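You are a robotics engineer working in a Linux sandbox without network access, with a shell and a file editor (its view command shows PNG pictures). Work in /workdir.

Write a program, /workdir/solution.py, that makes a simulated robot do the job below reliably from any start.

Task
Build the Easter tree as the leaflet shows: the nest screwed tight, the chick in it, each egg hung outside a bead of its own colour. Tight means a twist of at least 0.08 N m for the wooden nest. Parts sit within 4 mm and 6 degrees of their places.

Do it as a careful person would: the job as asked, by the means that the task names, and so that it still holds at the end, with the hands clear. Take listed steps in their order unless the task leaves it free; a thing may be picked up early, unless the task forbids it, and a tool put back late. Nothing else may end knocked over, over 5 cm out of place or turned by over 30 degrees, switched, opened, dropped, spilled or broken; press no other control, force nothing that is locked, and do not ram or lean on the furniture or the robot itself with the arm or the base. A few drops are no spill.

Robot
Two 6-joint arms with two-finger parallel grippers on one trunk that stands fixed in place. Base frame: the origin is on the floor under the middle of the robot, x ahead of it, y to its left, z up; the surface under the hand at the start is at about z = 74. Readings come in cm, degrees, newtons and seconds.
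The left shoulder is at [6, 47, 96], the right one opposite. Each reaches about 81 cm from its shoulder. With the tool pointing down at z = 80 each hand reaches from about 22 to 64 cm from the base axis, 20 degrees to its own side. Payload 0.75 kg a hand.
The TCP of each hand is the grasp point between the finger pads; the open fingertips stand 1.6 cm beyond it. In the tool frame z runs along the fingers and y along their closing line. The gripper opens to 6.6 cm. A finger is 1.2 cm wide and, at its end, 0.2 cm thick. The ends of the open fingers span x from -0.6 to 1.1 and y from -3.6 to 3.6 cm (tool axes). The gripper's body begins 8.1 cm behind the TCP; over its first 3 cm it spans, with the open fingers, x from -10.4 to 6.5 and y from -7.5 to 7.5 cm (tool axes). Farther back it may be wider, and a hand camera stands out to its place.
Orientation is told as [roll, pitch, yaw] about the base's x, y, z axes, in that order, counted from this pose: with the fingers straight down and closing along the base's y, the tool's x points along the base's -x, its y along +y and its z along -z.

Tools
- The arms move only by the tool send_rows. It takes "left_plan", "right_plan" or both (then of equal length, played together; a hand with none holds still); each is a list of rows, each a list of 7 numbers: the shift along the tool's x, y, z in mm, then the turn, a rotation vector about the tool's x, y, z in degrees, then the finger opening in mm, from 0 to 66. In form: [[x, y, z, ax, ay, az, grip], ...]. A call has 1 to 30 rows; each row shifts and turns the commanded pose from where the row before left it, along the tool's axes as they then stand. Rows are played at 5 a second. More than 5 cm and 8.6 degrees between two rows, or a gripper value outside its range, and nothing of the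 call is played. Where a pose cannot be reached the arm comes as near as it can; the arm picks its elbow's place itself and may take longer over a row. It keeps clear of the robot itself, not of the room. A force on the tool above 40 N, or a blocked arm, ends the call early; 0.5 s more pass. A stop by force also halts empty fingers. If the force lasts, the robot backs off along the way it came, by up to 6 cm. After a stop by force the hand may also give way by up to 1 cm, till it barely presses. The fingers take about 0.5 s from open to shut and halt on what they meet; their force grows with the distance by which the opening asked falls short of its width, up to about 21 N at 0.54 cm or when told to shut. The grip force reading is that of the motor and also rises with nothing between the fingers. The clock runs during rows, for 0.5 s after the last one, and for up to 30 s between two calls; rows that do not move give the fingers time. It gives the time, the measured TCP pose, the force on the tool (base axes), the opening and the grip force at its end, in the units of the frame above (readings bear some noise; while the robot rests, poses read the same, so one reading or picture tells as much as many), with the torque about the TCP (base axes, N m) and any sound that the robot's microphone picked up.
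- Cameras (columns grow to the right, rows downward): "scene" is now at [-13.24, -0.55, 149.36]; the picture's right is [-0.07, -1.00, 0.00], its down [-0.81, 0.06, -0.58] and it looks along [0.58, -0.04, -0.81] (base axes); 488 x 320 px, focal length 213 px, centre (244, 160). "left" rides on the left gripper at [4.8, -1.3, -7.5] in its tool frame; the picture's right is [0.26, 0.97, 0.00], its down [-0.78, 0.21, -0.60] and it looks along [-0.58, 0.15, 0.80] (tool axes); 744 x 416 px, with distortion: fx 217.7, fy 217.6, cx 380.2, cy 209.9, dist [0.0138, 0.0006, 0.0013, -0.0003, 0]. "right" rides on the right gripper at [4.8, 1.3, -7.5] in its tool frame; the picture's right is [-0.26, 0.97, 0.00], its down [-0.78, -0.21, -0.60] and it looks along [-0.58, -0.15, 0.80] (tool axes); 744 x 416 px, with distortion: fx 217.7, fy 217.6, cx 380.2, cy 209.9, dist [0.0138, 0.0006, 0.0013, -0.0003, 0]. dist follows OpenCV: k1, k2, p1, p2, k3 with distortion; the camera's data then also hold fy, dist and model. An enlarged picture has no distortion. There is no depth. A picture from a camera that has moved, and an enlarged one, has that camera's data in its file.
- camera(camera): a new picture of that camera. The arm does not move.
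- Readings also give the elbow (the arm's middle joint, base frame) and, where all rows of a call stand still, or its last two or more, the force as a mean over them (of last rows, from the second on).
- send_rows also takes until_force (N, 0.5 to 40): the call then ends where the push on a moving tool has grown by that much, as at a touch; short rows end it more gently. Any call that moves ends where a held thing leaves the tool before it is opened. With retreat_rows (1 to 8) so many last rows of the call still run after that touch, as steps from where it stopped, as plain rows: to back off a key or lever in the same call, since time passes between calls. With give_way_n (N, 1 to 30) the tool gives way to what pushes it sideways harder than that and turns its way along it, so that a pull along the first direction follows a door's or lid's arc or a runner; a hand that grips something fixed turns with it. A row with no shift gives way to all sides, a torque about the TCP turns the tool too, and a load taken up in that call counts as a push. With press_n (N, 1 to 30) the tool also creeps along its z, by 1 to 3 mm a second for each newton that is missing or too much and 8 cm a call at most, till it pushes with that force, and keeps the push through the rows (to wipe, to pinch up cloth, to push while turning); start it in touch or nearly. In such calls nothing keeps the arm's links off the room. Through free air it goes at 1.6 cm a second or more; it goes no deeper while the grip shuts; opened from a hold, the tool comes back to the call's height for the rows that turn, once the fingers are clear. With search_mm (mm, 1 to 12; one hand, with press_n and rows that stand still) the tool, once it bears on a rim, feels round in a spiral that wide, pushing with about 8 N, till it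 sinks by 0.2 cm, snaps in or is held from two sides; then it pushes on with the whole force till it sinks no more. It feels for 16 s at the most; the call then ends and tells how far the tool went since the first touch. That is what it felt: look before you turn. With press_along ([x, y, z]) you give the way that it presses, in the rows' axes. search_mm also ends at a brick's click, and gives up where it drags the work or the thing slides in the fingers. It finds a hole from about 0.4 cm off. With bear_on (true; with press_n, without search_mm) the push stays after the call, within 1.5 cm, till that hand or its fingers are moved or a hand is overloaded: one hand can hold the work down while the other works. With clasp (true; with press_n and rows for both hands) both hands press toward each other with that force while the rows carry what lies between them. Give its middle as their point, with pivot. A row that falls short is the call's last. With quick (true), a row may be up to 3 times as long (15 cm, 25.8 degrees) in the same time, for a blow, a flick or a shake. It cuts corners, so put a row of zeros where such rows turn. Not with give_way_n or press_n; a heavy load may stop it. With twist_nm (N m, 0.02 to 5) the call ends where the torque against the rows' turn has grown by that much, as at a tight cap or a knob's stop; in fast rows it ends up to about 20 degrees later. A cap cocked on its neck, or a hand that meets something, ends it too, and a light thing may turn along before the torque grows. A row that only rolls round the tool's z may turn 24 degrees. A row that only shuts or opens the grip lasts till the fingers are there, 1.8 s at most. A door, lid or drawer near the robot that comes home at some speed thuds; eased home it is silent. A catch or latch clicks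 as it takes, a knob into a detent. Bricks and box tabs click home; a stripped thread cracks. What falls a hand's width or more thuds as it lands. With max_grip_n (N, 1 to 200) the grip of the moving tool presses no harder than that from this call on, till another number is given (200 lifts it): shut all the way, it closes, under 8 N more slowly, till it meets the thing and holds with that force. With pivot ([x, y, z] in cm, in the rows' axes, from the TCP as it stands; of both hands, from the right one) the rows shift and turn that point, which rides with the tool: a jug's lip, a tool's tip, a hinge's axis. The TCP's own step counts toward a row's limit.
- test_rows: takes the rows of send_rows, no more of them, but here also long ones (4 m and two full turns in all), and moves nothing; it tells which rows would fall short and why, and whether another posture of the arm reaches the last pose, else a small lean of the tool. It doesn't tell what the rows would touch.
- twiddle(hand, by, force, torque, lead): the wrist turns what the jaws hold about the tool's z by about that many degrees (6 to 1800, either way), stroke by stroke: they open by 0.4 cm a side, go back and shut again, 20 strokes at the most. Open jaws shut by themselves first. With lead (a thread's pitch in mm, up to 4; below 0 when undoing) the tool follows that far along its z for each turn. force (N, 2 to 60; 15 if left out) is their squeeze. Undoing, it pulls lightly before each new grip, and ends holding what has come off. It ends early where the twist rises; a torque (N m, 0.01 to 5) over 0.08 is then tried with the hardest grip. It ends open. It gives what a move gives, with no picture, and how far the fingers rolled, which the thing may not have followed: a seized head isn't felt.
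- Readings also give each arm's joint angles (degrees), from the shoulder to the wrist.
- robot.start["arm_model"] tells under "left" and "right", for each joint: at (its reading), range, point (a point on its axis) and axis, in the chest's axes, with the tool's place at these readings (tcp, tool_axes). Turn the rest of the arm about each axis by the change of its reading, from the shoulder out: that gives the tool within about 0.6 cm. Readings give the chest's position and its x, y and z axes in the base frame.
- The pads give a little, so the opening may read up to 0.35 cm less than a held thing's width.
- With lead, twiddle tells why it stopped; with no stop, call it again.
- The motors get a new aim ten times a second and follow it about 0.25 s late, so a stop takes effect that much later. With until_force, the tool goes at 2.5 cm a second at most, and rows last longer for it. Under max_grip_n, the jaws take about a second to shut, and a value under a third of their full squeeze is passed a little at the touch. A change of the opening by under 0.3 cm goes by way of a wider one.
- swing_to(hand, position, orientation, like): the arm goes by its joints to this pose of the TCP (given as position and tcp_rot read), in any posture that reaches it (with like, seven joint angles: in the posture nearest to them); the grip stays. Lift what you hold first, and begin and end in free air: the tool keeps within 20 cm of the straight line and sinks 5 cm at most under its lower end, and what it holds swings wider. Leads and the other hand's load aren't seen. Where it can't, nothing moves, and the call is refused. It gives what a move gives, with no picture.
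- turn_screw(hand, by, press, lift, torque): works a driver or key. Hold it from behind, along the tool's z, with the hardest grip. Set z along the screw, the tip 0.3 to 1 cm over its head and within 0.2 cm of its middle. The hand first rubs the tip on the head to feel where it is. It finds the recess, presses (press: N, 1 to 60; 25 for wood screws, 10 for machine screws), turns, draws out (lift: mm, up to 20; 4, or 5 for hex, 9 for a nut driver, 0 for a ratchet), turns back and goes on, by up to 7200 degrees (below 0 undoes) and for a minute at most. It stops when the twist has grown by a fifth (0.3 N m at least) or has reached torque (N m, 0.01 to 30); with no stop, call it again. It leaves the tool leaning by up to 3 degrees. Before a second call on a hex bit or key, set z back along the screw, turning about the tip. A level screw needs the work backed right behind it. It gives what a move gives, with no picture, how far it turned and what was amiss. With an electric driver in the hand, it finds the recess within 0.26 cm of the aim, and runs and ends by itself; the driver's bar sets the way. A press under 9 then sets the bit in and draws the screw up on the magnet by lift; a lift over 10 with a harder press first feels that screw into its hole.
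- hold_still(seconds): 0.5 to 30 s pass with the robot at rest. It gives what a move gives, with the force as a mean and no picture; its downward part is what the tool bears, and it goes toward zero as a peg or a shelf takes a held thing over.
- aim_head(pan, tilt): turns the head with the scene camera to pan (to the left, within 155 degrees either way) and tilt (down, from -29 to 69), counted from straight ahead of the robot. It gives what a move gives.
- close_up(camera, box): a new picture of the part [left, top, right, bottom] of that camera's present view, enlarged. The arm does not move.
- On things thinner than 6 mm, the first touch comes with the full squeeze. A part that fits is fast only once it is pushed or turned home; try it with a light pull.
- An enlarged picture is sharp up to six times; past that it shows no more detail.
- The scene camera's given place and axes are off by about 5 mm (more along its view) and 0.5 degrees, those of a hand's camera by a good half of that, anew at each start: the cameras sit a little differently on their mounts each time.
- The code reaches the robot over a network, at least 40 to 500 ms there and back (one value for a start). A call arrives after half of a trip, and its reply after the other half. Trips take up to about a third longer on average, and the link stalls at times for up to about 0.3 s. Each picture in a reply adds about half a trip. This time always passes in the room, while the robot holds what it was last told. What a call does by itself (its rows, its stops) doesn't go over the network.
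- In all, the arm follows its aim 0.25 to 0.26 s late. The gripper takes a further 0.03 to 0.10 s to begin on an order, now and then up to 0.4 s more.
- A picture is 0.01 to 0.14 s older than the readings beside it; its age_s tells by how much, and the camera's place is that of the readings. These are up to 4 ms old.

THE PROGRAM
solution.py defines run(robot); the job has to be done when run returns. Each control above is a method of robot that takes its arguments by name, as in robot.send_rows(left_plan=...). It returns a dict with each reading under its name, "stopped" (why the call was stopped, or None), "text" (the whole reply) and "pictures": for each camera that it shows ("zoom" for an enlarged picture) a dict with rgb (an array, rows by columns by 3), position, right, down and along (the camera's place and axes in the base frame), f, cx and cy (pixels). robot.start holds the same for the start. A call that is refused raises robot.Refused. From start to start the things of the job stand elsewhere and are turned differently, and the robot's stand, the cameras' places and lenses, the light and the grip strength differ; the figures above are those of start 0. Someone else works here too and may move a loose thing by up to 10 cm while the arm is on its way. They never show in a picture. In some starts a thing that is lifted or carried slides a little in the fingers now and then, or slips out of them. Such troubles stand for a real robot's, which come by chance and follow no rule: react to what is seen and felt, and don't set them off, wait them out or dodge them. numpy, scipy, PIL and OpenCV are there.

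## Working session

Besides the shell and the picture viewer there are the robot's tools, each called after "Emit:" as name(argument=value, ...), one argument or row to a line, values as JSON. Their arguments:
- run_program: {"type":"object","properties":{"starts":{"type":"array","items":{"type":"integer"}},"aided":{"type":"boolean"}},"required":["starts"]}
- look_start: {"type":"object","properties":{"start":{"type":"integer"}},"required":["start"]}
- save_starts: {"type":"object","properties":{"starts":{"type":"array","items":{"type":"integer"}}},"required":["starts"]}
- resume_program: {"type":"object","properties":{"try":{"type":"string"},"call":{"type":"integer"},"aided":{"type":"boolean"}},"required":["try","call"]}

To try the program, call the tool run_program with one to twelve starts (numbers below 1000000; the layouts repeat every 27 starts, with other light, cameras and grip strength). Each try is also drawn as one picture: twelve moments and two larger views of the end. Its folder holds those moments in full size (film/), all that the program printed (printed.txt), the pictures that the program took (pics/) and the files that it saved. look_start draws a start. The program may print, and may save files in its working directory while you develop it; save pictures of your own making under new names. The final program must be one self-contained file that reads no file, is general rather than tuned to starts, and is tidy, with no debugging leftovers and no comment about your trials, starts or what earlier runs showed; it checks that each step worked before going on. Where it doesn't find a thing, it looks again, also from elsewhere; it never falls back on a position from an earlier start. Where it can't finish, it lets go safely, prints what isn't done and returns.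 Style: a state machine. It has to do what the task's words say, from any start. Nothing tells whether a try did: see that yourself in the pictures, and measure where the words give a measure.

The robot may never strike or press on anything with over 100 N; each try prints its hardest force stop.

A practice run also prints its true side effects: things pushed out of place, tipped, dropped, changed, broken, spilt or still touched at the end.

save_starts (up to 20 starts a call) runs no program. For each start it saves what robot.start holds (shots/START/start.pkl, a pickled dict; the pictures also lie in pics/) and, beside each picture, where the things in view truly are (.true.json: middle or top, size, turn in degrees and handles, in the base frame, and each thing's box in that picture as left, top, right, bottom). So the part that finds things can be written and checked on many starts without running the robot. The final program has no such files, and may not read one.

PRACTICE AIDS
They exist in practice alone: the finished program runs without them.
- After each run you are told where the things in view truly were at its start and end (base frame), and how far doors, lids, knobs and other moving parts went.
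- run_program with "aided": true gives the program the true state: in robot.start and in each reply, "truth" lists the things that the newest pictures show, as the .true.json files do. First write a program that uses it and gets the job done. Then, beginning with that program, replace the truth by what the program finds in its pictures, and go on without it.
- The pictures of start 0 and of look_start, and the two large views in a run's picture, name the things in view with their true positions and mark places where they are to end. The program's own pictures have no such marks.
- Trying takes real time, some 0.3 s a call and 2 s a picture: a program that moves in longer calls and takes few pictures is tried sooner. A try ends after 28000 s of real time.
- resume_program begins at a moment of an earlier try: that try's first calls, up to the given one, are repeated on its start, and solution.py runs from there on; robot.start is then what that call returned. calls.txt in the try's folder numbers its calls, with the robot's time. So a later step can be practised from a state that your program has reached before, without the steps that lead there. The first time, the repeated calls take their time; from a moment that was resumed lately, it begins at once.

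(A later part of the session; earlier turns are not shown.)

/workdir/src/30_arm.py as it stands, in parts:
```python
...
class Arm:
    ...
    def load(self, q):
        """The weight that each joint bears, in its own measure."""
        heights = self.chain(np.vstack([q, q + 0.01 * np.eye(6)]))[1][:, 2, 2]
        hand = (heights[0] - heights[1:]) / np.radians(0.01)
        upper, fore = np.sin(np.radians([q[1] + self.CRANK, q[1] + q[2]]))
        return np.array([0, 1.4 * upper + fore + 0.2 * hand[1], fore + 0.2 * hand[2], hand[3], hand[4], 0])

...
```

Emit:
run_program(
  starts=[2,4,8,11,18,19,20,21,22,23,24],
)

```text
start 2: the program ran to its end; ended at 1314 s after 975 calls; force stops 0; side effects: none; picture: runs/031_start2/film.png
truly, at the start (base frame, cm): long trunk piece middle [58.4, 28.0, 78.7], turned 74.0 degrees; longest branch middle [27.7, 3.0, 75.7], turned -90.0 degrees; hanging egg middle [52.0, -30.0, 77.8], turned -90.0 degrees; hanging egg middle [58.5, -52.1, 77.1], turned 149.0 degrees; short trunk piece middle [41.0, 25.4, 77.7], turned 3.0 degrees; long branch middle [29.1, -28.4, 75.7], turned 89.0 degrees; hanging egg middle [43.5, -25.1, 77.7], turned 173.0 degrees; hanging egg middle [59.8, -45.0, 77.1], turned 80.0 degrees; short trunk piece middle [38.9, 32.5, 77.1], turned -156.0 degrees; short branch middle [34.0, 3.0, 75.7], turned -90.0 degrees; hanging egg middle [35.3, -41.9, 77.7], turned -13.0 degrees; hanging egg middle [65.3, -36.7, 77.1], turned -8.0 degrees; studded trunk piece middle [41.0, 2.4, 77.3], turned 79.0 degrees; shortest branch middle [34.0, -27.0, 75.7], turned -90.0 degrees; hanging egg middle [43.1, -59.0, 77.1], turned -90.0 degrees; hanging egg middle [44.0, -30.0, 77.8],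 turned -90.0 degrees
truly, at the end (base frame, cm): long trunk piece middle [41.2, -15.0, 81.4], turned 78.0 degrees; longest branch middle [41.2, -15.0, 84.4], turned -13.0 degrees; hanging egg middle [52.6, -17.6, 81.3], turned -99.0 degrees; hanging egg middle [29.8, -12.5, 81.3], turned 87.0 degrees; short trunk piece middle [41.2, -15.0, 87.6], turned -103.0 degrees; long branch middle [41.2, -15.0, 88.9], turned -104.0 degrees; hanging egg middle [38.8, -24.4, 85.9], turned 162.0 degrees; hanging egg middle [43.5, -5.7, 85.9], turned -27.0 degrees; short trunk piece middle [41.2, -15.0, 92.2], turned -101.0 degrees; short branch middle [41.2, -15.0, 93.5], turned -13.0 degrees; hanging egg middle [34.2, -13.4, 90.5], turned -103.0 degrees; hanging egg middle [48.2, -16.7, 90.5], turned 77.0 degrees; studded trunk piece middle [41.2, -15.0, 96.4], turned 169.0 degrees; shortest branch middle [41.2, -15.0, 98.1], turned -103.0 degrees; hanging egg middle [42.4, -10.0, 95.1], turned -12.0 degrees; hanging egg middle [40.0, -19.9, 95.1], turned 166.0 degrees

start 4: the program ran to its end; ended at 1714 s after 1007 calls; force stops 0; side effects: none; picture: runs/031_start4/film.png
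truly, at the start (base frame, cm): long trunk piece middle [54.5, -3.4, 79.2], turned 100.0 degrees; longest branch middle [27.7, -7.0, 75.7], turned -90.0 degrees; hanging egg middle [65.3, -49.2, 77.1], turned 27.0 degrees; hanging egg middle [54.0, -35.2, 77.7], turned 103.0 degrees; short trunk piece middle [56.9, 3.4, 77.7], turned 4.0 degrees; long branch middle [27.7, -37.0, 75.7], turned -90.0 degrees; hanging egg middle [66.0, -57.0, 77.1], turned 98.0 degrees; hanging egg middle [41.4, -59.5, 77.7], turned 126.0 degrees; short trunk piece middle [63.5, 12.8, 77.1], turned -161.0 degrees; short branch middle [34.0, -7.0, 75.7], turned -90.0 degrees; hanging egg middle [47.6, -42.5, 77.7], turned -131.0 degrees; hanging egg middle [32.6, -51.0, 77.7], turned -102.0 degrees; studded trunk piece middle [47.2, -5.3, 77.3], turned 2.0 degrees; shortest branch middle [34.0, -37.0, 75.7], turned -90.0 degrees; hanging egg middle [36.6, -65.4, 77.1], turned 15.0 degrees; hanging egg middle [58.9, -67.3, 77.1], turned -118.0 degrees
truly, at the end (base frame, cm): long trunk piece middle [46.1, -22.0, 81.4], turned 158.0 degrees; longest branch middle [46.1, -22.0, 84.4], turned -22.0 degrees; hanging egg middle [56.9, -26.3, 81.3], turned 64.0 degrees; hanging egg middle [35.7, -17.8, 81.3], turned 80.0 degrees; short trunk piece middle [46.1, -22.0, 87.6], turned 68.0 degrees; long branch middle [46.1, -22.0, 88.9], turned 67.0 degrees; hanging egg middle [49.9, -13.1, 85.9], turned -15.0 degrees; hanging egg middle [42.3, -30.8, 85.9], turned -32.0 degrees; short trunk piece middle [46.1, -22.0, 92.2], turned 160.0 degrees; short branch middle [46.1, -22.0, 93.5], turned -22.0 degrees; hanging egg middle [52.8, -24.6, 90.5], turned -108.0 degrees; hanging egg middle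 [39.4, -19.3, 90.5], turned 74.0 degrees; studded trunk piece middle [46.1, -22.0, 96.4], turned 71.0 degrees; shortest branch middle [46.1, -22.0, 98.1], turned -110.0 degrees; hanging egg middle [47.8, -17.2, 95.1], turned 162.0 degrees; hanging egg middle [44.3, -26.8, 95.1], turned -19.0 degrees

start 8: the program ran to its end; ended at 282 s after 175 calls; force stops 0; side effects: none; picture: runs/031_start8/film.png
truly, at the start (base frame, cm): long trunk piece middle [54.4, 9.9, 79.2], turned 26.0 degrees; longest branch middle [29.8, 25.5, 75.7], turned 89.0 degrees; hanging egg middle [38.0, -49.1, 77.1], turned 4.0 degrees; hanging egg middle [50.0, -21.6, 77.7], turned -8.0 degrees; short trunk piece middle [30.6, -6.1, 77.7], turned 149.0 degrees; long branch middle [27.7, -22.0, 75.7], turned -90.0 degrees; hanging egg middle [38.0, -42.0, 77.7], turned -14.0 degrees; hanging egg middle [58.4, -38.5, 77.1], turned -135.0 degrees; short trunk piece middle [42.0, 36.9, 77.1], turned 92.0 degrees; short branch middle [37.3, 15.5, 75.7], turned -97.0 degrees; hanging egg middle [45.4, -47.3, 77.1], turned 9.0 degrees; hanging egg middle [48.5, -38.6, 77.7], turned 83.0 degrees; studded trunk piece middle [55.1, 31.1, 77.3], turned -152.0 degrees; shortest branch middle [37.1, -29.1, 75.7], turned 74.0 degrees; hanging egg middle [27.3, -37.7, 77.7], turned -93.0 degrees; hanging egg middle [32.1, -40.6, 77.7], turned -173.0 degrees
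truly, at the end (base frame, cm): long trunk piece middle [54.4, 9.9, 79.2], turned 26.0 degrees; longest branch middle [29.8, 25.5, 75.7], turned 89.0 degrees; hanging egg middle [38.0, -49.1, 77.1], turned 4.0 degrees; hanging egg middle [50.0, -21.6, 77.7], turned -8.0 degrees; short trunk piece middle [30.6, -6.1, 77.7], turned 149.0 degrees; long branch middle [27.7, -22.0, 75.7], turned -90.0 degrees; hanging egg middle [38.0, -42.0, 77.7], turned -14.0 degrees; hanging egg middle [58.4, -38.5, 77.1], turned -135.0 degrees; short trunk piece middle [42.0, 36.9, 77.1], turned 92.0 degrees; short branch middle [37.3, 15.5, 75.7], turned -98.0 degrees; hanging egg middle [45.4, -47.3, 77.1], turned 9.0 degrees; hanging egg middle [48.5, -38.6, 77.7], turned 83.0 degrees; studded trunk piece middle [55.1, 31.1, 77.3], turned -152.0 degrees; shortest branch middle [37.1, -29.1, 75.7], turned 74.0 degrees; hanging egg middle [27.3, -37.7, 77.7], turned -93.0 degrees; hanging egg middle [32.1, -40.6, 77.7], turned -173.0 degrees

start 11: the program ran to its end; ended at 1237 s after 916 calls; force stops 0; side effects: none; picture: runs/031_start11/film.png
truly, at the start (base frame, cm): long trunk piece middle [47.2, 1.8, 79.2], turned 160.0 degrees; longest branch middle [27.7, 3.0, 75.7], turned -90.0 degrees; hanging egg middle [48.6, -27.6, 77.7], turned 55.0 degrees; hanging egg middle [47.8, -50.3, 77.7], turned 80.0 degrees; short trunk piece middle [72.0, 24.5, 77.1], turned -141.0 degrees; long branch middle [26.7, -38.7, 75.7], turned -85.0 degrees; hanging egg middle [38.9, -40.4, 77.7], turned 80.0 degrees; hanging egg middle [35.3, -46.3, 77.7], turned 108.0 degrees; short trunk piece middle [41.8, 1.7, 77.7], turned -110.0 degrees; short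 branch middle [34.0, 3.0, 75.7], turned -90.0 degrees; hanging egg middle [56.7, -46.3, 77.7], turned -81.0 degrees; hanging egg middle [32.8, -39.8, 77.7], turned 10.0 degrees; studded trunk piece middle [51.7, 30.3, 76.7], turned 122.0 degrees; shortest branch middle [34.0, -27.0, 75.7], turned -90.0 degrees; hanging egg middle [63.9, -39.9, 77.1], turned 55.0 degrees; hanging egg middle [40.2, -46.9, 77.7], turned 80.0 degrees
truly, at the end (base frame, cm): long trunk piece middle [42.3, -15.1, 81.4], turned 168.0 degrees; longest branch middle [42.3, -15.1, 84.4], turned -12.0 degrees; hanging egg middle [31.0, -12.6, 81.3], turned -93.0 degrees; hanging egg middle [53.7, -17.6, 81.3], turned 79.0 degrees; short trunk piece middle [42.3, -15.1, 92.2], turned -102.0 degrees; long branch middle [42.3, -15.1, 89.0], turned 77.0 degrees; hanging egg middle [44.5, -5.7, 85.9], turned 154.0 degrees; hanging egg middle [40.2, -24.3, 85.9], turned 162.0 degrees; short trunk piece middle [42.3, -15.1, 87.6], turned -12.0 degrees; short branch middle [42.3, -15.1, 93.5], turned -14.0 degrees; hanging egg middle [35.3, -13.4, 90.5], turned -106.0 degrees; hanging egg middle [49.3, -16.8, 90.5], turned 78.0 degrees; studded trunk piece middle [42.3, -15.1, 96.4], turned 79.0 degrees; shortest branch middle [42.3, -15.1, 98.1], turned -103.0 degrees; hanging egg middle [43.5, -10.1, 95.1], turned -13.0 degrees; hanging egg middle [41.1, -20.2, 95.1], turned -15.0 degrees

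start 18: the program ran to its end; ended at 1321 s after 1095 calls; force stops 0; side effects: none; picture: runs/031_start18/film.png
truly, at the start (base frame, cm): long trunk piece middle [29.8, 20.5, 79.2], turned 84.0 degrees; longest branch middle [27.7, 3.0, 75.7], turned -90.0 degrees; hanging egg middle [67.1, -49.4, 77.1], turned 140.0 degrees; hanging egg middle [55.4, -45.4, 77.7], turned -12.0 degrees; short trunk piece middle [59.0, 20.9, 77.3], turned -172.0 degrees; long branch middle [27.7, -27.0, 75.7], turned -90.0 degrees; hanging egg middle [39.1, -58.0, 75.3], turned -175.0 degrees; hanging egg middle [60.5, -57.5, 77.1], turned -42.0 degrees; short trunk piece middle [61.3, 28.7, 75.6], turned -68.0 degrees; short branch middle [34.0, 3.0, 75.7], turned -90.0 degrees; hanging egg middle [45.0, -53.5, 77.1], turned -3.0 degrees; hanging egg middle [61.2, -39.6, 77.1], turned 70.0 degrees; studded trunk piece middle [42.4, -25.6, 77.3], turned -137.0 degrees; shortest branch middle [34.0, -27.0, 75.7], turned -90.0 degrees; hanging egg middle [48.0, -44.9, 77.7], turned 158.0 degrees; hanging egg middle [36.9, -42.4, 77.7], turned 23.0 degrees
truly, at the end (base frame, cm): long trunk piece middle [42.0, -14.6, 81.4], turned 78.0 degrees; longest branch middle [42.0, -14.6, 84.4], turned -13.0 degrees; hanging egg middle [31.1, -12.0, 81.3], turned 63.0 degrees; hanging egg middle [53.4, -17.3, 81.3], turned -103.0 degrees; short trunk piece middle [42.0, -14.6, 87.6], turned 167.0 degrees; long branch middle [42.0, -14.6, 88.9], turned -104.0 degrees; hanging egg middle [44.4, -5.3, 85.9], turned 178.0 degrees; hanging egg middle [39.6, -24.0, 85.9], turned 160.0 degrees; short trunk piece middle [42.0, -14.6, 92.2], turned 76.0 degrees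; short branch middle [42.0, -14.6, 93.5], turned -15.0 degrees; hanging egg middle [35.2, -12.8, 90.5], turned 77.0 degrees; hanging egg middle [48.9, -16.5, 90.5], turned -103.0 degrees; studded trunk piece middle [42.0, -14.6, 96.4], turned 165.0 degrees; shortest branch middle [42.0, -14.6, 98.1], turned -104.0 degrees; hanging egg middle [40.7, -19.7, 95.1], turned -7.0 degrees; hanging egg middle [43.2, -9.5, 95.1], turned 162.0 degrees

start 19: the program ran to its end; ended at 273 s after 177 calls; force stops 0; side effects: none; picture: runs/031_start19/film.png
truly, at the start (base frame, cm): long trunk piece middle [46.2, 31.9, 79.2], turned 97.0 degrees; longest branch middle [27.7, 8.0, 75.7], turned -90.0 degrees; hanging egg middle [52.0, -25.0, 77.8], turned -90.0 degrees; hanging egg middle [39.1, -47.3, 77.1], turned -83.0 degrees; short trunk piece middle [42.1, 6.5, 77.7], turned -154.0 degrees; long branch middle [27.7, -22.0, 75.7], turned -90.0 degrees; hanging egg middle [47.6, -52.2, 75.3], turned 23.0 degrees; short trunk piece middle [60.5, 34.2, 75.6], turned -54.0 degrees; short branch middle [34.0, 8.0, 75.7], turned -90.0 degrees; hanging egg middle [31.7, -38.0, 77.7], turned 23.0 degrees; hanging egg middle [56.5, -34.4, 77.7], turned -172.0 degrees; studded trunk piece middle [41.8, 20.7, 77.3], turned -4.0 degrees; shortest branch middle [34.0, -22.0, 75.7], turned -90.0 degrees; hanging egg middle [39.0, -24.3, 77.7], turned 58.0 degrees; hanging egg middle [33.3, -44.0, 77.7], turned 48.0 degrees; wooden chick middle [38.2, 26.0, 76.8], turned 95.0 degrees
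truly, at the end (base frame, cm): long trunk piece middle [46.2, 31.9, 79.2], turned 97.0 degrees; longest branch middle [27.7, 8.0, 75.7], turned -90.0 degrees; hanging egg middle [52.0, -25.0, 78.0], turned -90.0 degrees; hanging egg middle [39.1, -47.3, 77.1], turned -83.0 degrees; short trunk piece middle [42.1, 6.5, 77.7], turned -155.0 degrees; long branch middle [27.7, -22.0, 75.7], turned -90.0 degrees; hanging egg middle [47.6, -52.2, 75.3], turned 23.0 degrees; hanging egg middle [63.4, -37.0, 77.1], turned -54.0 degrees; short trunk piece middle [60.5, 34.2, 75.6], turned -54.0 degrees; short branch middle [34.0, 8.0, 75.7], turned -90.0 degrees; hanging egg middle [31.7, -38.0, 77.7], turned 23.0 degrees; hanging egg middle [56.5, -34.4, 77.7], turned -172.0 degrees; studded trunk piece middle [41.8, 20.7, 77.3], turned -4.0 degrees; shortest branch middle [34.0, -22.0, 75.7], turned -90.0 degrees; hanging egg middle [39.0, -24.3, 77.7], turned 58.0 degrees; hanging egg middle [33.3, -44.0, 77.7], turned 48.0 degrees

start 20: the program ran to its end; ended at 1288 s after 991 calls; force stops 0; side effects: none; picture: runs/031_start20/film.png
truly, at the start (base frame, cm): long trunk piece middle [51.4, 14.0, 79.2], turned 166.0 degrees; longest branch middle [27.7, 3.0, 75.7], turned -90.0 degrees; hanging egg middle [38.7, -47.1, 77.7], turned -76.0 degrees; hanging egg middle [64.1, -57.1, 77.1], turned -121.0 degrees; short trunk piece middle [46.9, 31.0, 75.6], turned 0.0 degrees; long branch middle [27.7, -27.0, 75.7], turned -90.0 degrees; hanging egg middle [53.8, -26.1, 77.7], turned -19.0 degrees; hanging egg middle [34.4, -41.7, 77.7], turned -77.0 degrees; short trunk piece middle [60.6, 19.9, 77.1], turned -125.0 degrees; short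 branch middle [33.6, 11.3, 75.7], turned 98.0 degrees; hanging egg middle [39.2, -40.6, 77.7], turned 86.0 degrees; hanging egg middle [46.9, -49.9, 77.7], turned 177.0 degrees; studded trunk piece middle [46.3, 14.0, 77.3], turned 166.0 degrees; shortest branch middle [37.7, -30.6, 75.7], turned 50.0 degrees; hanging egg middle [63.9, -50.5, 75.3], turned 86.0 degrees; hanging egg middle [33.1, -2.5, 77.7], turned 86.0 degrees
truly, at the end (base frame, cm): long trunk piece middle [41.9, -14.6, 81.4], turned 168.0 degrees; longest branch middle [41.9, -14.6, 84.4], turned -12.0 degrees; hanging egg middle [53.4, -17.0, 81.3], turned -101.0 degrees; hanging egg middle [31.0, -12.2, 81.3], turned -120.0 degrees; short trunk piece middle [41.9, -14.6, 92.2], turned -10.0 degrees; long branch middle [41.9, -14.6, 89.0], turned -104.0 degrees; hanging egg middle [39.7, -23.7, 85.9], turned -36.0 degrees; hanging egg middle [44.2, -5.3, 85.9], turned 165.0 degrees; short trunk piece middle [41.9, -14.6, 87.6], turned 168.0 degrees; short branch middle [41.9, -14.6, 93.5], turned 168.0 degrees; hanging egg middle [49.0, -16.0, 90.5], turned 92.0 degrees; hanging egg middle [34.9, -13.1, 90.5], turned 76.0 degrees; studded trunk piece middle [41.9, -14.5, 96.4], turned -100.0 degrees; shortest branch middle [41.9, -14.5, 98.1], turned 80.0 degrees; hanging egg middle [42.8, -9.3, 95.1], turned 167.0 degrees; hanging egg middle [40.9, -19.8, 95.1], turned 169.0 degrees

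start 21: the program ran to its end; ended at 1211 s after 805 calls; force stops 0; side effects: none; picture: runs/031_start21/film.png
truly, at the start (base frame, cm): long trunk piece middle [33.2, 18.5, 79.2], turned -126.0 degrees; longest branch middle [27.7, 3.0, 75.7], turned -90.0 degrees; hanging egg middle [46.6, -49.5, 77.7], turned -80.0 degrees; hanging egg middle [29.5, -44.8, 77.7], turned -114.0 degrees; short trunk piece middle [38.7, 23.0, 77.7], turned 75.0 degrees; long branch middle [27.7, -27.0, 75.7], turned -90.0 degrees; hanging egg middle [39.4, -30.7, 77.7], turned -111.0 degrees; hanging egg middle [38.3, -52.2, 77.1], turned 174.0 degrees; short trunk piece middle [49.4, 7.2, 77.7], turned -51.0 degrees; short branch middle [34.0, 3.0, 75.7], turned -90.0 degrees; hanging egg middle [45.6, -56.0, 77.1], turned -152.0 degrees; hanging egg middle [38.5, -46.8, 77.7], turned -86.0 degrees; studded trunk piece middle [43.4, 2.6, 77.3], turned -177.0 degrees; shortest branch middle [34.0, -27.0, 75.7], turned -90.0 degrees; hanging egg middle [48.0, -41.1, 77.7], turned -74.0 degrees; hanging egg middle [36.0, -39.0, 77.7], turned -157.0 degrees
truly, at the end (base frame, cm): long trunk piece middle [42.5, -14.0, 81.4], turned -99.0 degrees; longest branch middle [42.5, -14.0, 84.4], turned -10.0 degrees; hanging egg middle [46.6, -49.5, 77.7], turned -80.0 degrees; hanging egg middle [29.5, -44.8, 77.7], turned -114.0 degrees; short trunk piece middle [42.5, -14.0, 92.2], turned 78.0 degrees; long branch middle [42.5, -14.0, 89.0], turned -102.0 degrees; hanging egg middle [39.4, -30.7, 77.7], turned -111.0 degrees; hanging egg middle [38.3, -52.2, 77.1], turned 174.0 degrees; short trunk piece middle [42.5, -14.0, 87.6], turned -10.0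 degrees; short branch middle [42.5, -14.0, 93.5], turned -14.0 degrees; hanging egg middle [45.6, -56.0, 77.1], turned -152.0 degrees; hanging egg middle [38.5, -46.8, 77.7], turned -86.0 degrees; studded trunk piece middle [42.5, -14.0, 96.4], turned -104.0 degrees; shortest branch middle [42.4, -13.9, 98.1], turned 76.0 degrees; hanging egg middle [48.0, -41.1, 77.7], turned -74.0 degrees; hanging egg middle [36.0, -39.0, 77.7], turned -157.0 degrees

start 22: the program ran to its end; ended at 1247 s after 959 calls; force stops 0; side effects: none; picture: runs/031_start22/film.png
truly, at the start (base frame, cm): long trunk piece middle [62.6, 15.2, 75.6], turned 96.0 degrees; longest branch middle [27.7, -7.0, 75.7], turned -90.0 degrees; hanging egg middle [40.8, -66.6, 77.1], turned 16.0 degrees; hanging egg middle [35.1, -60.3, 77.7], turned 90.0 degrees; short trunk piece middle [35.4, 19.7, 77.1], turned 9.0 degrees; long branch middle [27.7, -37.0, 75.7], turned -90.0 degrees; hanging egg middle [47.5, -49.6, 77.7], turned 4.0 degrees; hanging egg middle [38.7, -52.7, 77.7], turned -149.0 degrees; short trunk piece middle [55.5, 8.1, 77.7], turned -75.0 degrees; short branch middle [34.0, -7.0, 75.7], turned -90.0 degrees; hanging egg middle [32.7, -51.7, 77.7], turned 159.0 degrees; studded trunk piece middle [39.3, -3.6, 77.3], turned 132.0 degrees; shortest branch middle [34.0, -37.0, 75.7], turned -90.0 degrees; hanging egg middle [61.4, -47.6, 77.1], turned -90.0 degrees; wooden chick middle [35.5, 12.6, 76.8], turned 25.0 degrees; wooden nest middle [50.2, -7.9, 75.8], turned -138.0 degrees
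truly, at the end (base frame, cm): long trunk piece middle [46.0, -21.9, 81.4], turned 160.0 degrees; longest branch middle [46.0, -21.9, 84.4], turned -21.0 degrees; hanging egg middle [35.2, -17.7, 81.3], turned 69.0 degrees; short trunk piece middle [46.0, -21.9, 92.2], turned -21.0 degrees; long branch middle [46.0, -21.9, 89.0], turned 67.0 degrees; hanging egg middle [49.7, -13.0, 85.9], turned -36.0 degrees; hanging egg middle [42.3, -30.8, 85.9], turned 153.0 degrees; short trunk piece middle [46.0, -21.9, 87.6], turned -111.0 degrees; short branch middle [46.0, -21.9, 93.5], turned -22.0 degrees; hanging egg middle [39.4, -19.2, 90.5], turned 68.0 degrees; studded trunk piece middle [46.0, -21.9, 96.4], turned -110.0 degrees; shortest branch middle [46.0, -21.9, 98.1], turned -111.0 degrees; hanging egg middle [44.1, -26.9, 95.1], turned -24.0 degrees; hanging egg middle [47.9, -17.2, 95.1], turned 158.0 degrees; wooden chick middle [46.3, -22.1, 101.8], turned 13.0 degrees; wooden nest middle [46.0, -21.9, 99.5], turned -161.0 degrees

start 23: the program ran to its end; ended at 1365 s after 1058 calls; force stops 0; side effects: none; picture: runs/031_start23/film.png
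truly, at the start (base frame, cm): long trunk piece middle [48.2, 0.2, 79.2], turned -102.0 degrees; longest branch middle [27.3, 0.6, 75.7], turned 97.0 degrees; hanging egg middle [56.5, -60.2, 77.1], turned 57.0 degrees; hanging egg middle [32.9, -45.1, 77.7], turned -175.0 degrees; short trunk piece middle [35.2, 17.7, 77.7], turned 7.0 degrees; long branch middle [27.7, -32.0, 75.7], turned -90.0 degrees; hanging egg middle [47.9, -64.1, 77.1], turned 76.0 degrees; hanging egg middle [48.3, -48.5, 77.7], turned -75.0 degrees; short trunk piece middle [64.4, 8.3, 77.1], turned -176.0 degrees; short branch middle [34.0, -2.0, 75.7], turned -90.0 degrees; hanging egg middle [66.1, -46.7, 77.1], turned 46.0 degrees; hanging egg middle [27.7, -48.9, 77.7], turned 166.0 degrees; studded trunk piece middle [49.6, 14.7, 77.3], turned 33.0 degrees; shortest branch middle [34.0, -32.0, 75.7], turned -90.0 degrees; hanging egg middle [38.1, -46.8, 77.7], turned -132.0 degrees; hanging egg middle [37.7, -61.2, 77.1], turned -88.0 degrees
truly, at the end (base frame, cm): long trunk piece middle [44.9, -17.8, 81.4], turned -107.0 degrees; longest branch middle [45.0, -17.8, 84.4], turned 163.0 degrees; hanging egg middle [56.1, -21.2, 81.3], turned -101.0 degrees; hanging egg middle [33.9, -14.4, 81.3], turned -94.0 degrees; short trunk piece middle [44.9, -17.8, 92.2], turned -18.0 degrees; long branch middle [44.9, -17.8, 89.0], turned -110.0 degrees; hanging egg middle [41.6, -26.9, 85.9], turned -24.0 degrees; hanging egg middle [48.3, -8.7, 85.9], turned 147.0 degrees; short trunk piece middle [44.9, -17.8, 87.6], turned 161.0 degrees; short branch middle [44.9, -17.8, 93.5], turned -19.0 degrees; hanging egg middle [51.7, -20.1, 90.5], turned 71.0 degrees; hanging egg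 middle [38.1, -15.4, 90.5], turned -110.0 degrees; studded trunk piece middle [44.9, -17.8, 96.4], turned 73.0 degrees; shortest branch middle [44.9, -17.8, 98.1], turned 73.0 degrees; hanging egg middle [46.4, -12.8, 95.1], turned -28.0 degrees; hanging egg middle [43.4, -22.8, 95.1], turned 166.0 degrees

start 24: the program ran to its end; ended at 1236 s after 989 calls; force stops 0; side effects: none; picture: runs/031_start24/film.png
truly, at the start (base frame, cm): long trunk piece middle [46.8, 32.7, 75.6], turned 6.0 degrees; longest branch middle [27.7, 3.0, 75.7], turned -90.0 degrees; hanging egg middle [45.2, -57.4, 77.1], turned 156.0 degrees; hanging egg middle [58.3, -40.4, 77.1], turned -66.0 degrees; short trunk piece middle [50.3, 20.1, 77.7], turned -133.0 degrees; long branch middle [27.7, -27.0, 75.7], turned -90.0 degrees; hanging egg middle [52.0, -46.2, 77.8], turned -90.0 degrees; hanging egg middle [54.1, -56.9, 75.3], turned -174.0 degrees; short trunk piece middle [50.9, 3.3, 77.7], turned -68.0 degrees; short branch middle [34.0, 3.0, 75.7], turned -90.0 degrees; hanging egg middle [48.7, -27.4, 77.7], turned -63.0 degrees; hanging egg middle [32.8, -44.5, 77.7], turned 69.0 degrees; studded trunk piece middle [56.7, 18.2, 77.3], turned 120.0 degrees; shortest branch middle [34.0, -27.0, 75.7], turned -90.0 degrees; hanging egg middle [38.7, -50.1, 77.7], turned 22.0 degrees; hanging egg middle [48.1, -39.3, 77.7], turned -60.0 degrees
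truly, at the end (base frame, cm): long trunk piece middle [42.3, -14.2, 81.4], turned -9.0 degrees; longest branch middle [42.4, -14.2, 84.4], turned -11.0 degrees; hanging egg middle [31.1, -12.1, 81.3], turned -101.0 degrees; hanging egg middle [53.8, -16.3, 81.3], turned 74.0 degrees; short trunk piece middle [42.4, -14.2, 92.2], turned -101.0 degrees; long branch middle [42.3, -14.2, 89.0], turned -101.0 degrees; hanging egg middle [44.2, -4.7, 85.9], turned 154.0 degrees; hanging egg middle [40.6, -23.4, 85.9], turned -23.0 degrees; short trunk piece middle [42.4, -14.2, 87.6], turned -11.0 degrees; short branch middle [42.3, -14.2, 93.5], turned -11.0 degrees; hanging egg middle [35.3, -12.8, 90.5], turned 94.0 degrees; studded trunk piece middle [42.4, -14.2, 96.4], turned 81.0 degrees; shortest branch middle [42.3, -14.2, 98.1], turned -100.0 degrees; hanging egg middle [41.4, -19.4, 95.1], turned -7.0 degrees; hanging egg middle [43.2, -9.1, 95.1], turned 168.0 degrees; wooden chick middle [42.3, -14.3, 101.8], turned -22.0 degrees
```

```bash
cd /workdir; tools/sm 031 5; sort -n -k2 /tmp/mon.txt | head -2 | cut -c1-100
```

```text
031_start2 ['975 END built 18'] t=1311 cpu=129 appr 26 down 5 att 17 search 0 room 0
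031_start4 ['1007 END built 18'] t=1707 cpu=141 appr 26 down 6 att 14 search 1 room 1
031_start8 ['175 END built 0'] t=278 cpu=74 appr 5 down 0 att 0 search 3 room 0
      110 !! the long trunk piece is not where it was seen
      143 !! the long trunk piece is not where it was seen
      165 !! the left arm fell short
031_start11 ['916 END built 18'] t=1235 cpu=127 appr 25 down 5 att 10 search 0 room 0
      126 !! the longest branch is not where it was seen
      742 !! no free way for the right arm
031_start18 ['1095 END built 18'] t=1320 cpu=158 appr 29 down 7 att 11 search 3 room 0
      562 !! the chick is not where it was seen
031_start19 ['177 END built 0'] t=270 cpu=76 appr 6 down 0 att 0 search 2 room 0
      91 !! the long trunk piece is not where it was seen
      122 !! the long trunk piece is not where it was seen
      166 !! the long trunk piece is not where it was seen
031_start20 ['991 END built 18'] t=1286 cpu=129 appr 27 down 7 att 13 search 0 room 0
031_start21 ['805 END built 8'] t=1211 cpu=84 appr 12 down 2 att 19 search 0 room 0
      549    < {'max_grip_n': 200} None heard: thud
      805 !! the nest does not go down its thread
      805 !! no free way for the right arm
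      805 !! no free way for the right arm
      805 !! no free way for the right arm
031_start22 ['959 END built 18'] t=1245 cpu=121 appr 24 down 5 att 14 search 0 room 0
031_start23 ['1058 END built 18'] t=1363 cpu=137 appr 28 down 9 att 12 search 0 room 0
      864 !! no free way for the right arm
031_start24 ['989 END built 18'] t=1234 cpu=137 appr 26 down 6 att 16 search 0 room 0
      622    < {'twist_nm': 0.06} stopped in row 14 (right hand): the held thing left the tool 
      928 !! no free way for the right arm
16:27 839 2.52 [306, 296, 282, 295, 298, 297, 295, 294, 307, 287, 296]
16:26 841 2.89 [306, 296, 282, 295, 298, 297, 295, 294, 307, 287, 296]
```

```bash
cd /workdir; tools/lr 031_start8 78 175 170 | grep -v "fit orient\|CLEAR" | head -40; echo; tools/lr 031_start19 78 177 170| grep -v "fit orient\|CLEAR" | head -30; ls runs/031_start8/ov | grep -E "find|locate" | grep jpg | tr '\n' ' '; ls runs/031_start19/ov | grep -E "find|locate" | grep jpg | tr '\n' ' '
```

```text
88    find long trunk piece NONE
88 SEARCH t=151 cpu=43 
94    find long trunk piece NONE
100    find long trunk piece NONE
106    find long trunk piece [19.  5.] t74 m5
106 APPROACH t=176 cpu=47 left long trunk piece at [19.  5.] t74 w1.4 p-60 tool h-156 t46 -> set_down [43.  2.] t0 tool h0 t59
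110    fit locate long trunk piece sup 0.05 [ 0.25 -0.2  -0.03  0.71  0.13  4.07]
110    fit locate long trunk piece sup 0.05 [ 0.1  -0.01 -0.02  0.47 -1.42 -0.35]
110    fit locate long trunk piece sup 0.35 [ -0.11   0.07   0.02   1.98 -29.86  -4.84]
110    fit locate long trunk piece sup 0.12 [ 0.19  0.08 -0.03  1.58  0.28 -1.02]
110    fit locate long trunk piece sup 0.17 [ 0.04  0.05 -0.08 -1.33 -1.05 -3.93]
110    fit locate long trunk piece sup 0.11 [ 0.05 -0.22 -0.19 -1.67 -2.32  1.26]
110 !! Setback: the long trunk piece is not where it was seen
120    find long trunk piece NONE
120 SEARCH t=194 cpu=52 
126    find long trunk piece NONE
133    find long trunk piece NONE
140    find long trunk piece [19. 35.] t80 m4
140 APPROACH t=232 cpu=57 left long trunk piece at [19. 35.] t80 w3.2 p-75 tool h-166 t24 -> set_down [45. 12.] t80 tool h13 t24
143    fit locate long trunk piece sup 0.11 [ 0.17 -0.03  0.   -0.06 -8.81 -0.42]
143    fit locate long trunk piece sup 0.11 [-0.   -0.03 -0.02  0.61 -2.18 -0.73]
143    fit locate long trunk piece sup 0.12 [-0.09  0.06 -0.   -0.7  -6.87  0.7 ]
143    fit locate long trunk piece sup 0.17 [-0.14  0.2  -0.19  3.29 -3.62 -1.38]
143    fit locate long trunk piece sup 0.09 [-0.09  0.07  0.   -0.17 -0.74  0.79]
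143    fit locate long trunk piece sup 0.16 [-0.09 -0.53  0.03  0.4  -0.04 -0.72]
143 !! Setback: the long trunk piece is not where it was seen
153    find long trunk piece NONE
153 SEARCH t=245 cpu=63 
158    find long trunk piece [18. 46.] t87 m4
158 APPROACH t=258 cpu=66 left long trunk piece at [18. 46.] t87 w3.2 p90 tool h170 t19 -> set_down [48.  8.] t87 tool h-99 t19
161    fit locate long trunk piece sup 0.41 [ 0.11  0.   -0.18  0.29  0.75  2.35]
161    fit locate long trunk piece sup 0.41 [-0.01 -0.02 -0.05  0.15  0.02 -0.04]
161    fit locate long trunk piece sup 0.19 [ 0.07 -0.06  0.06 -0.15 10.88  0.28]
161    fit locate long trunk piece sup 0.58 [ 0.15 -0.38 -0.21  4.07 54.77  5.71]
161    fit locate long trunk piece sup 0.21 [-0.08  0.04 -0.03  0.89  3.07  0.1 ]
161    fit locate long trunk piece sup 0.69 [-0.17  0.28 -0.15 -2.48 49.87 -5.73]
161 APPROACH t=265 cpu=68 left long trunk piece at [18. 47.] t89 w3.2 p90 tool h179 t19 -> set_down [49. 20.] t89 tool h-150 t19
164    fit locate long trunk piece sup 0.41 [-0.08  0.35 -0.18  1.47 -2.58 -0.56]
164    fit locate long trunk piece sup 0.41 [-0.01 -0.01 -0.03  0.22 -0.01 -0.07]
164    fit locate long trunk piece sup 0.39 [ 0.15 -0.14  0.06 -0.31 20.57  2.26]

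88    find chick NONE; long trunk piece [ 68. -30.] t94 m2
88 APPROACH t=142 cpu=42 right long trunk piece at [ 68. -30.] t94 w3.2 p-105 tool h28 t18 -> set_down [ 37. -31.] t94 tool h-121 t18
91    fit locate long trunk piece sup 0.04 [-0.18  0.17 -0.01  0.39  0.14 -0.96]
91    fit locate long trunk piece sup 0.04 [-0.24  0.03  0.01  0.28  2.21 -2.48]
91    fit locate long trunk piece sup 0.16 [ 0.1   0.21  0.07 -2.58  1.08 -4.24]
91    fit locate long trunk piece sup 0.09 [-0.14  0.14  0.02 -7.94 -0.6   3.68]
91    fit locate long trunk piece sup 0.16 [ 0.19 -0.25 -0.06 -1.46  0.77 -4.58]
91    fit locate long trunk piece sup 0.19 [ 0.04 -0.55 -0.05  1.45 -0.49  6.33]
91 !! Setback: the long trunk piece is not where it was seen
101    find chick NONE; long trunk piece NONE
101 SEARCH t=160 cpu=48 
107    find chick NONE; long trunk piece NONE
113    find chick NONE; long trunk piece NONE
119    find chick NONE; long trunk piece [ 61. -20.] t92 m4
119 APPROACH t=184 cpu=53 right long trunk piece at [ 61. -20.] t92 w3.2 p-105 tool h49 t19 -> set_down [52. -9.] t92 tool h-10 t19
122    fit locate long trunk piece sup 0.11 [-0.01  0.11 -0.26 -3.05 -3.47  1.63]
122    fit locate long trunk piece sup 0.10 [-0.09 -0.14 -0.24  1.36 -3.41  0.88]
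122    fit locate long trunk piece sup 0.13 [ 0.28  0.04 -0.01 -0.01  0.01  7.61]
122    fit locate long trunk piece sup 0.34 [-0.02 -0.11  0.07 -6.52 51.74 -4.38]
122    fit locate long trunk piece sup 0.24 [ -0.11  -0.01   0.02   3.42 -26.92   0.97]
122    fit locate long trunk piece sup 0.28 [ -0.03  -0.15  -0.02   3.38 -32.96   0.65]
122 !! Setback: the long trunk piece is not where it was seen
132    find chick NONE; long trunk piece NONE
132 SEARCH t=197 cpu=59 
138    find chick NONE; long trunk piece NONE
144    find chick NONE; long trunk piece NONE
150    find chick NONE; long trunk piece NONE
156    find chick NONE; long trunk piece [ 61. -24.] t87 m4
156 APPROACH t=226 cpu=66 right long trunk piece at [ 61. -24.] t87 w3.2 p105 tool h0 t17 -> set_down [ 38. -31.] t87 tool h-89 t17
160    fit locate long trunk piece sup 0.16 [ 0.55 -0.46 -0.02  1.14  4.41  2.5 ]
0040_find.jpg 0069_locate.jpg 0071_locate.jpg 0088_find.jpg 0094_find.jpg 0100_find.jpg 0106_find.jpg 0110_locate.jpg 0120_find.jpg 0126_find.jpg 0133_find.jpg 0140_find.jpg 0143_locate.jpg 0153_find.jpg 0158_find.jpg 0161_locate.jpg 0164_locate.jpg 0175_find.jpg 0040_find.jpg 0069_locate.jpg 0071_locate.jpg 0088_find.jpg 0091_locate.jpg 0101_find.jpg 0107_find.jpg 0113_find.jpg 0119_find.jpg 0122_locate.jpg 0132_find.jpg 0138_find.jpg 0144_find.jpg 0150_find.jpg 0156_find.jpg 0160_locate.jpg 0163_locate.jpg 0166_locate.jpg 0177_find.jpg 
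```

```bash
cd /workdir; tools/lr 031_start21 470 600 130 | grep -v "fit orient\|CLEAR\|REGRIP\|WIND" | head -60
```

```text
470    attempt 0 [ 0.06  0.03  0.33 -0.06  0.06  0.1 ]
470 PUSH_HOME t=523 cpu=59 
473    push [ 0.07 -0.02 -0.06  0.03 -0.72  0.05] [9.  7.7 3.7]
476 INSPECT t=530 cpu=60 
478    inspect 0.71 [ 0.04 -0.03 -0.04 -0.11 -0.92  0.1 ]
478 APPROACH t=530 cpu=61 left nest at [58. 24.] t24 w4.2 p-45 tool h-3 t20 -> set_down [37.  3.] t0 tool h0 t45
482    fit locate nest sup 0.86 [ 0.24  0.03 -0.28  0.05 -1.39  0.  ]
484    fit locate nest sup 0.85 [ 0.03 -0.02  0.04  0.02 -0.2   0.  ]
491    fit weigh_up sup 0.92 n 120  [-0.13  0.01 -0.17 -2.06 -0.06  2.06]
493    fit weigh_up sup 0.85 n 119  [-0.   -0.    0.01 -0.03 -0.07  0.03]
493 SET_DOWN t=553 cpu=61 
496    fit weigh_up sup 0.86 n 119  [ 0.    0.   -0.   -0.03  0.01  0.03]
510 APPROACH t=564 cpu=63 right nest at [37.  3.] t0 w4.2 p0 tool h0 t0 -> screw [ 42. -14.] t0 tool h-93 t0
513    fit locate nest sup 0.91 [-0.12 -0.23 -0.07 -0.01 -0.01  0.  ]
515    fit locate nest sup 0.88 [-0.    0.02 -0.01  0.02 -0.06  0.  ]
521    fit weigh_up sup 0.87 n 93  [ 0.   -0.02 -0.11  0.01  0.06 -0.  ]
524    fit weigh_up sup 0.78 n 93  [ 0.   -0.   -0.02  0.24  0.15 -0.  ]
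524 SCREW t=590 cpu=64 
537    attempt [ 0.05  0.08  0.88 -0.02 -0.6  -0.11]
545    attempt [-0.06 -0.04  0.31  0.39  0.47 -0.  ]
549    < send_rows {'max_grip_n': 200} None heard: thud
552    regrip [0.03 0.12 0.3  0.04 1.01 1.54] [ 0.38 -0.07  2.03]
562    regrip [ 0.    0.12  0.3  -0.04  1.04  2.27] [-0.17  0.05  2.57]
574    regrip [ 0.04  0.15  0.26 -0.05  0.09  3.15] [0.17 0.12 2.53]
584    regrip [ 0.04  0.11  0.29 -0.13 -0.33  3.28] [-0.19 -0.1   2.51]
594    regrip [ 0.06  0.13  0.32 -0.1  -0.17  3.07] [ 0.14 -0.1   2.3 ]
```

```bash
cd /workdir; grep -m1 " find.*trunk" runs/031_start8/log.txt | cut -c1-900; grep -m1 " find.*trunk" runs/031_start19/log.txt | cut -c1-900; python3 - <<'E'
import cv2,numpy as np
a=cv2.imread('runs/031_start8/ov/0040_find.jpg'); b=cv2.imread('runs/031_start19/ov/0040_find.jpg'); print(a.shape,b.shape)
h=min(a.shape[0],b.shape[0])
cv2.imwrite('pics/m.png',cv2.resize(np.hstack([a[:h,80:660],b[:h,80:660]]),None,fx=1.35,fy=1.35,interpolation=cv2.INTER_CUBIC))
E
```

```text
40    find longest branch [30. 26.] t1 m42; long branch [ 27. -22.] t0 m32; short branch [37. 16.] t0 m31; shortest branch [ 37. -29.] t0 m23; chick [37. 32.] t1 m10; pink egg [ 38. -49.] t0 m16; pink egg [ 50. -21.] t0 m14; blue egg [ 38. -42.] t0 m17; blue egg [ 58. -38.] t1 m17; yellow egg [ 45. -47.] t0 m16; yellow egg [ 48. -38.] t0 m14; purple egg [ 27. -37.] t0 m19; purple egg [ 32. -40.] t0 m18; long trunk piece NONE; short trunk piece [30. -6.] t0 m19; short trunk piece [54. 10.] t0 m7; studded trunk piece [55. 32.] t3 m11; nest [67. 22.] t0 m13
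40    find longest branch [28.  8.] t0 m38; long branch [ 28. -22.] t0 m27; short branch [34.  8.] t0 m29; shortest branch [ 35. -22.] t0 m21; chick NONE; pink egg [ 40. -47.] t0 m16; pink egg [ 53. -25.] t1 m12; blue egg [ 48. -51.] t94 m16; blue egg [ 64. -37.] t0 m15; yellow egg [ 32. -38.] t0 m17; yellow egg [ 57. -34.] t1 m15; purple egg [ 34. -44.] t0 m16; purple egg [ 40. -24.] t0 m15; long trunk piece NONE; short trunk piece [43.  7.] t0 m18; short trunk piece [50. 34.] t3 m11; studded trunk piece [42. 21.] t0 m14; nest [55. 12.] t0 m13
(584, 1490, 3) (577, 1483, 3)
```

View /workdir/pics/m.png

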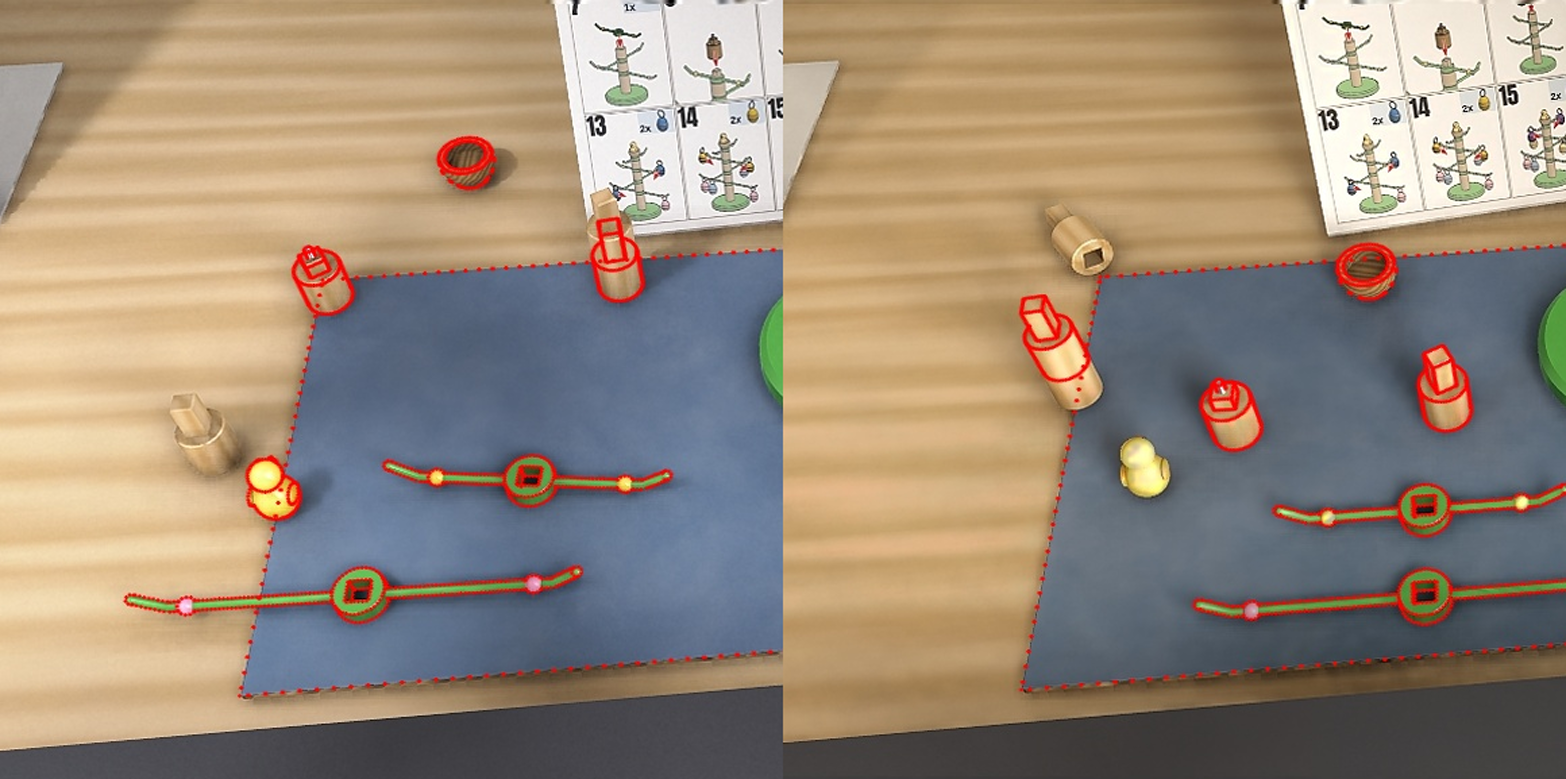

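```bash
cd /workdir; ls shots/8 shots/8/pics; python3 -c "
import json;d=json.load(open('shots/8/pics/'+__import__('os').listdir('shots/8/pics')[0].split('.')[0].split('_')[0]+'_scene.true.json'));print(str(d)[:500])"; ls -d runs/02[6-9]* ; ls runs/029_start1/ov | grep find | head -3
```

```text
shots/8:
pics
start.pkl

shots/8/pics:
000_left.json
000_left.png
000_left.true.json
000_right.json
000_right.png
000_right.true.json
000_scene.json
000_scene.png
000_scene.true.json
{'time_s': 0.0, 'things': [{'name': 'long trunk piece', 'centre': [54.4, 9.9, 79.2], 'size': [3.2, 3.2, 9.3], 'yaw': 26.0, 'tilt': 0, 'foot_top_z': [74.6, 83.9], 'box': [223, 127, 232, 148]}, {'name': 'longest branch', 'centre': [29.8, 25.5, 75.7], 'size': [27.7, 3.2, 2.2], 'yaw': 89.0, 'tilt': 0, 'foot_top_z': [74.6, 76.8], 'box': [135, 192, 216, 202]}, {'name': 'hanging egg', 'centre': [38.0, -49.1, 77.1], 'size': [3.0, 3.0, 6.2], 'yaw': 4.0, 'tilt': 0, 'foot_top_z': [74.0, 80.2], 'box': [387,
runs/028_start1
runs/029_start1
runs/029_start10
runs/029_start15
runs/029_start3
runs/029_start6
runs/029_start9
0038_find.jpg
0038_find.pkl
```

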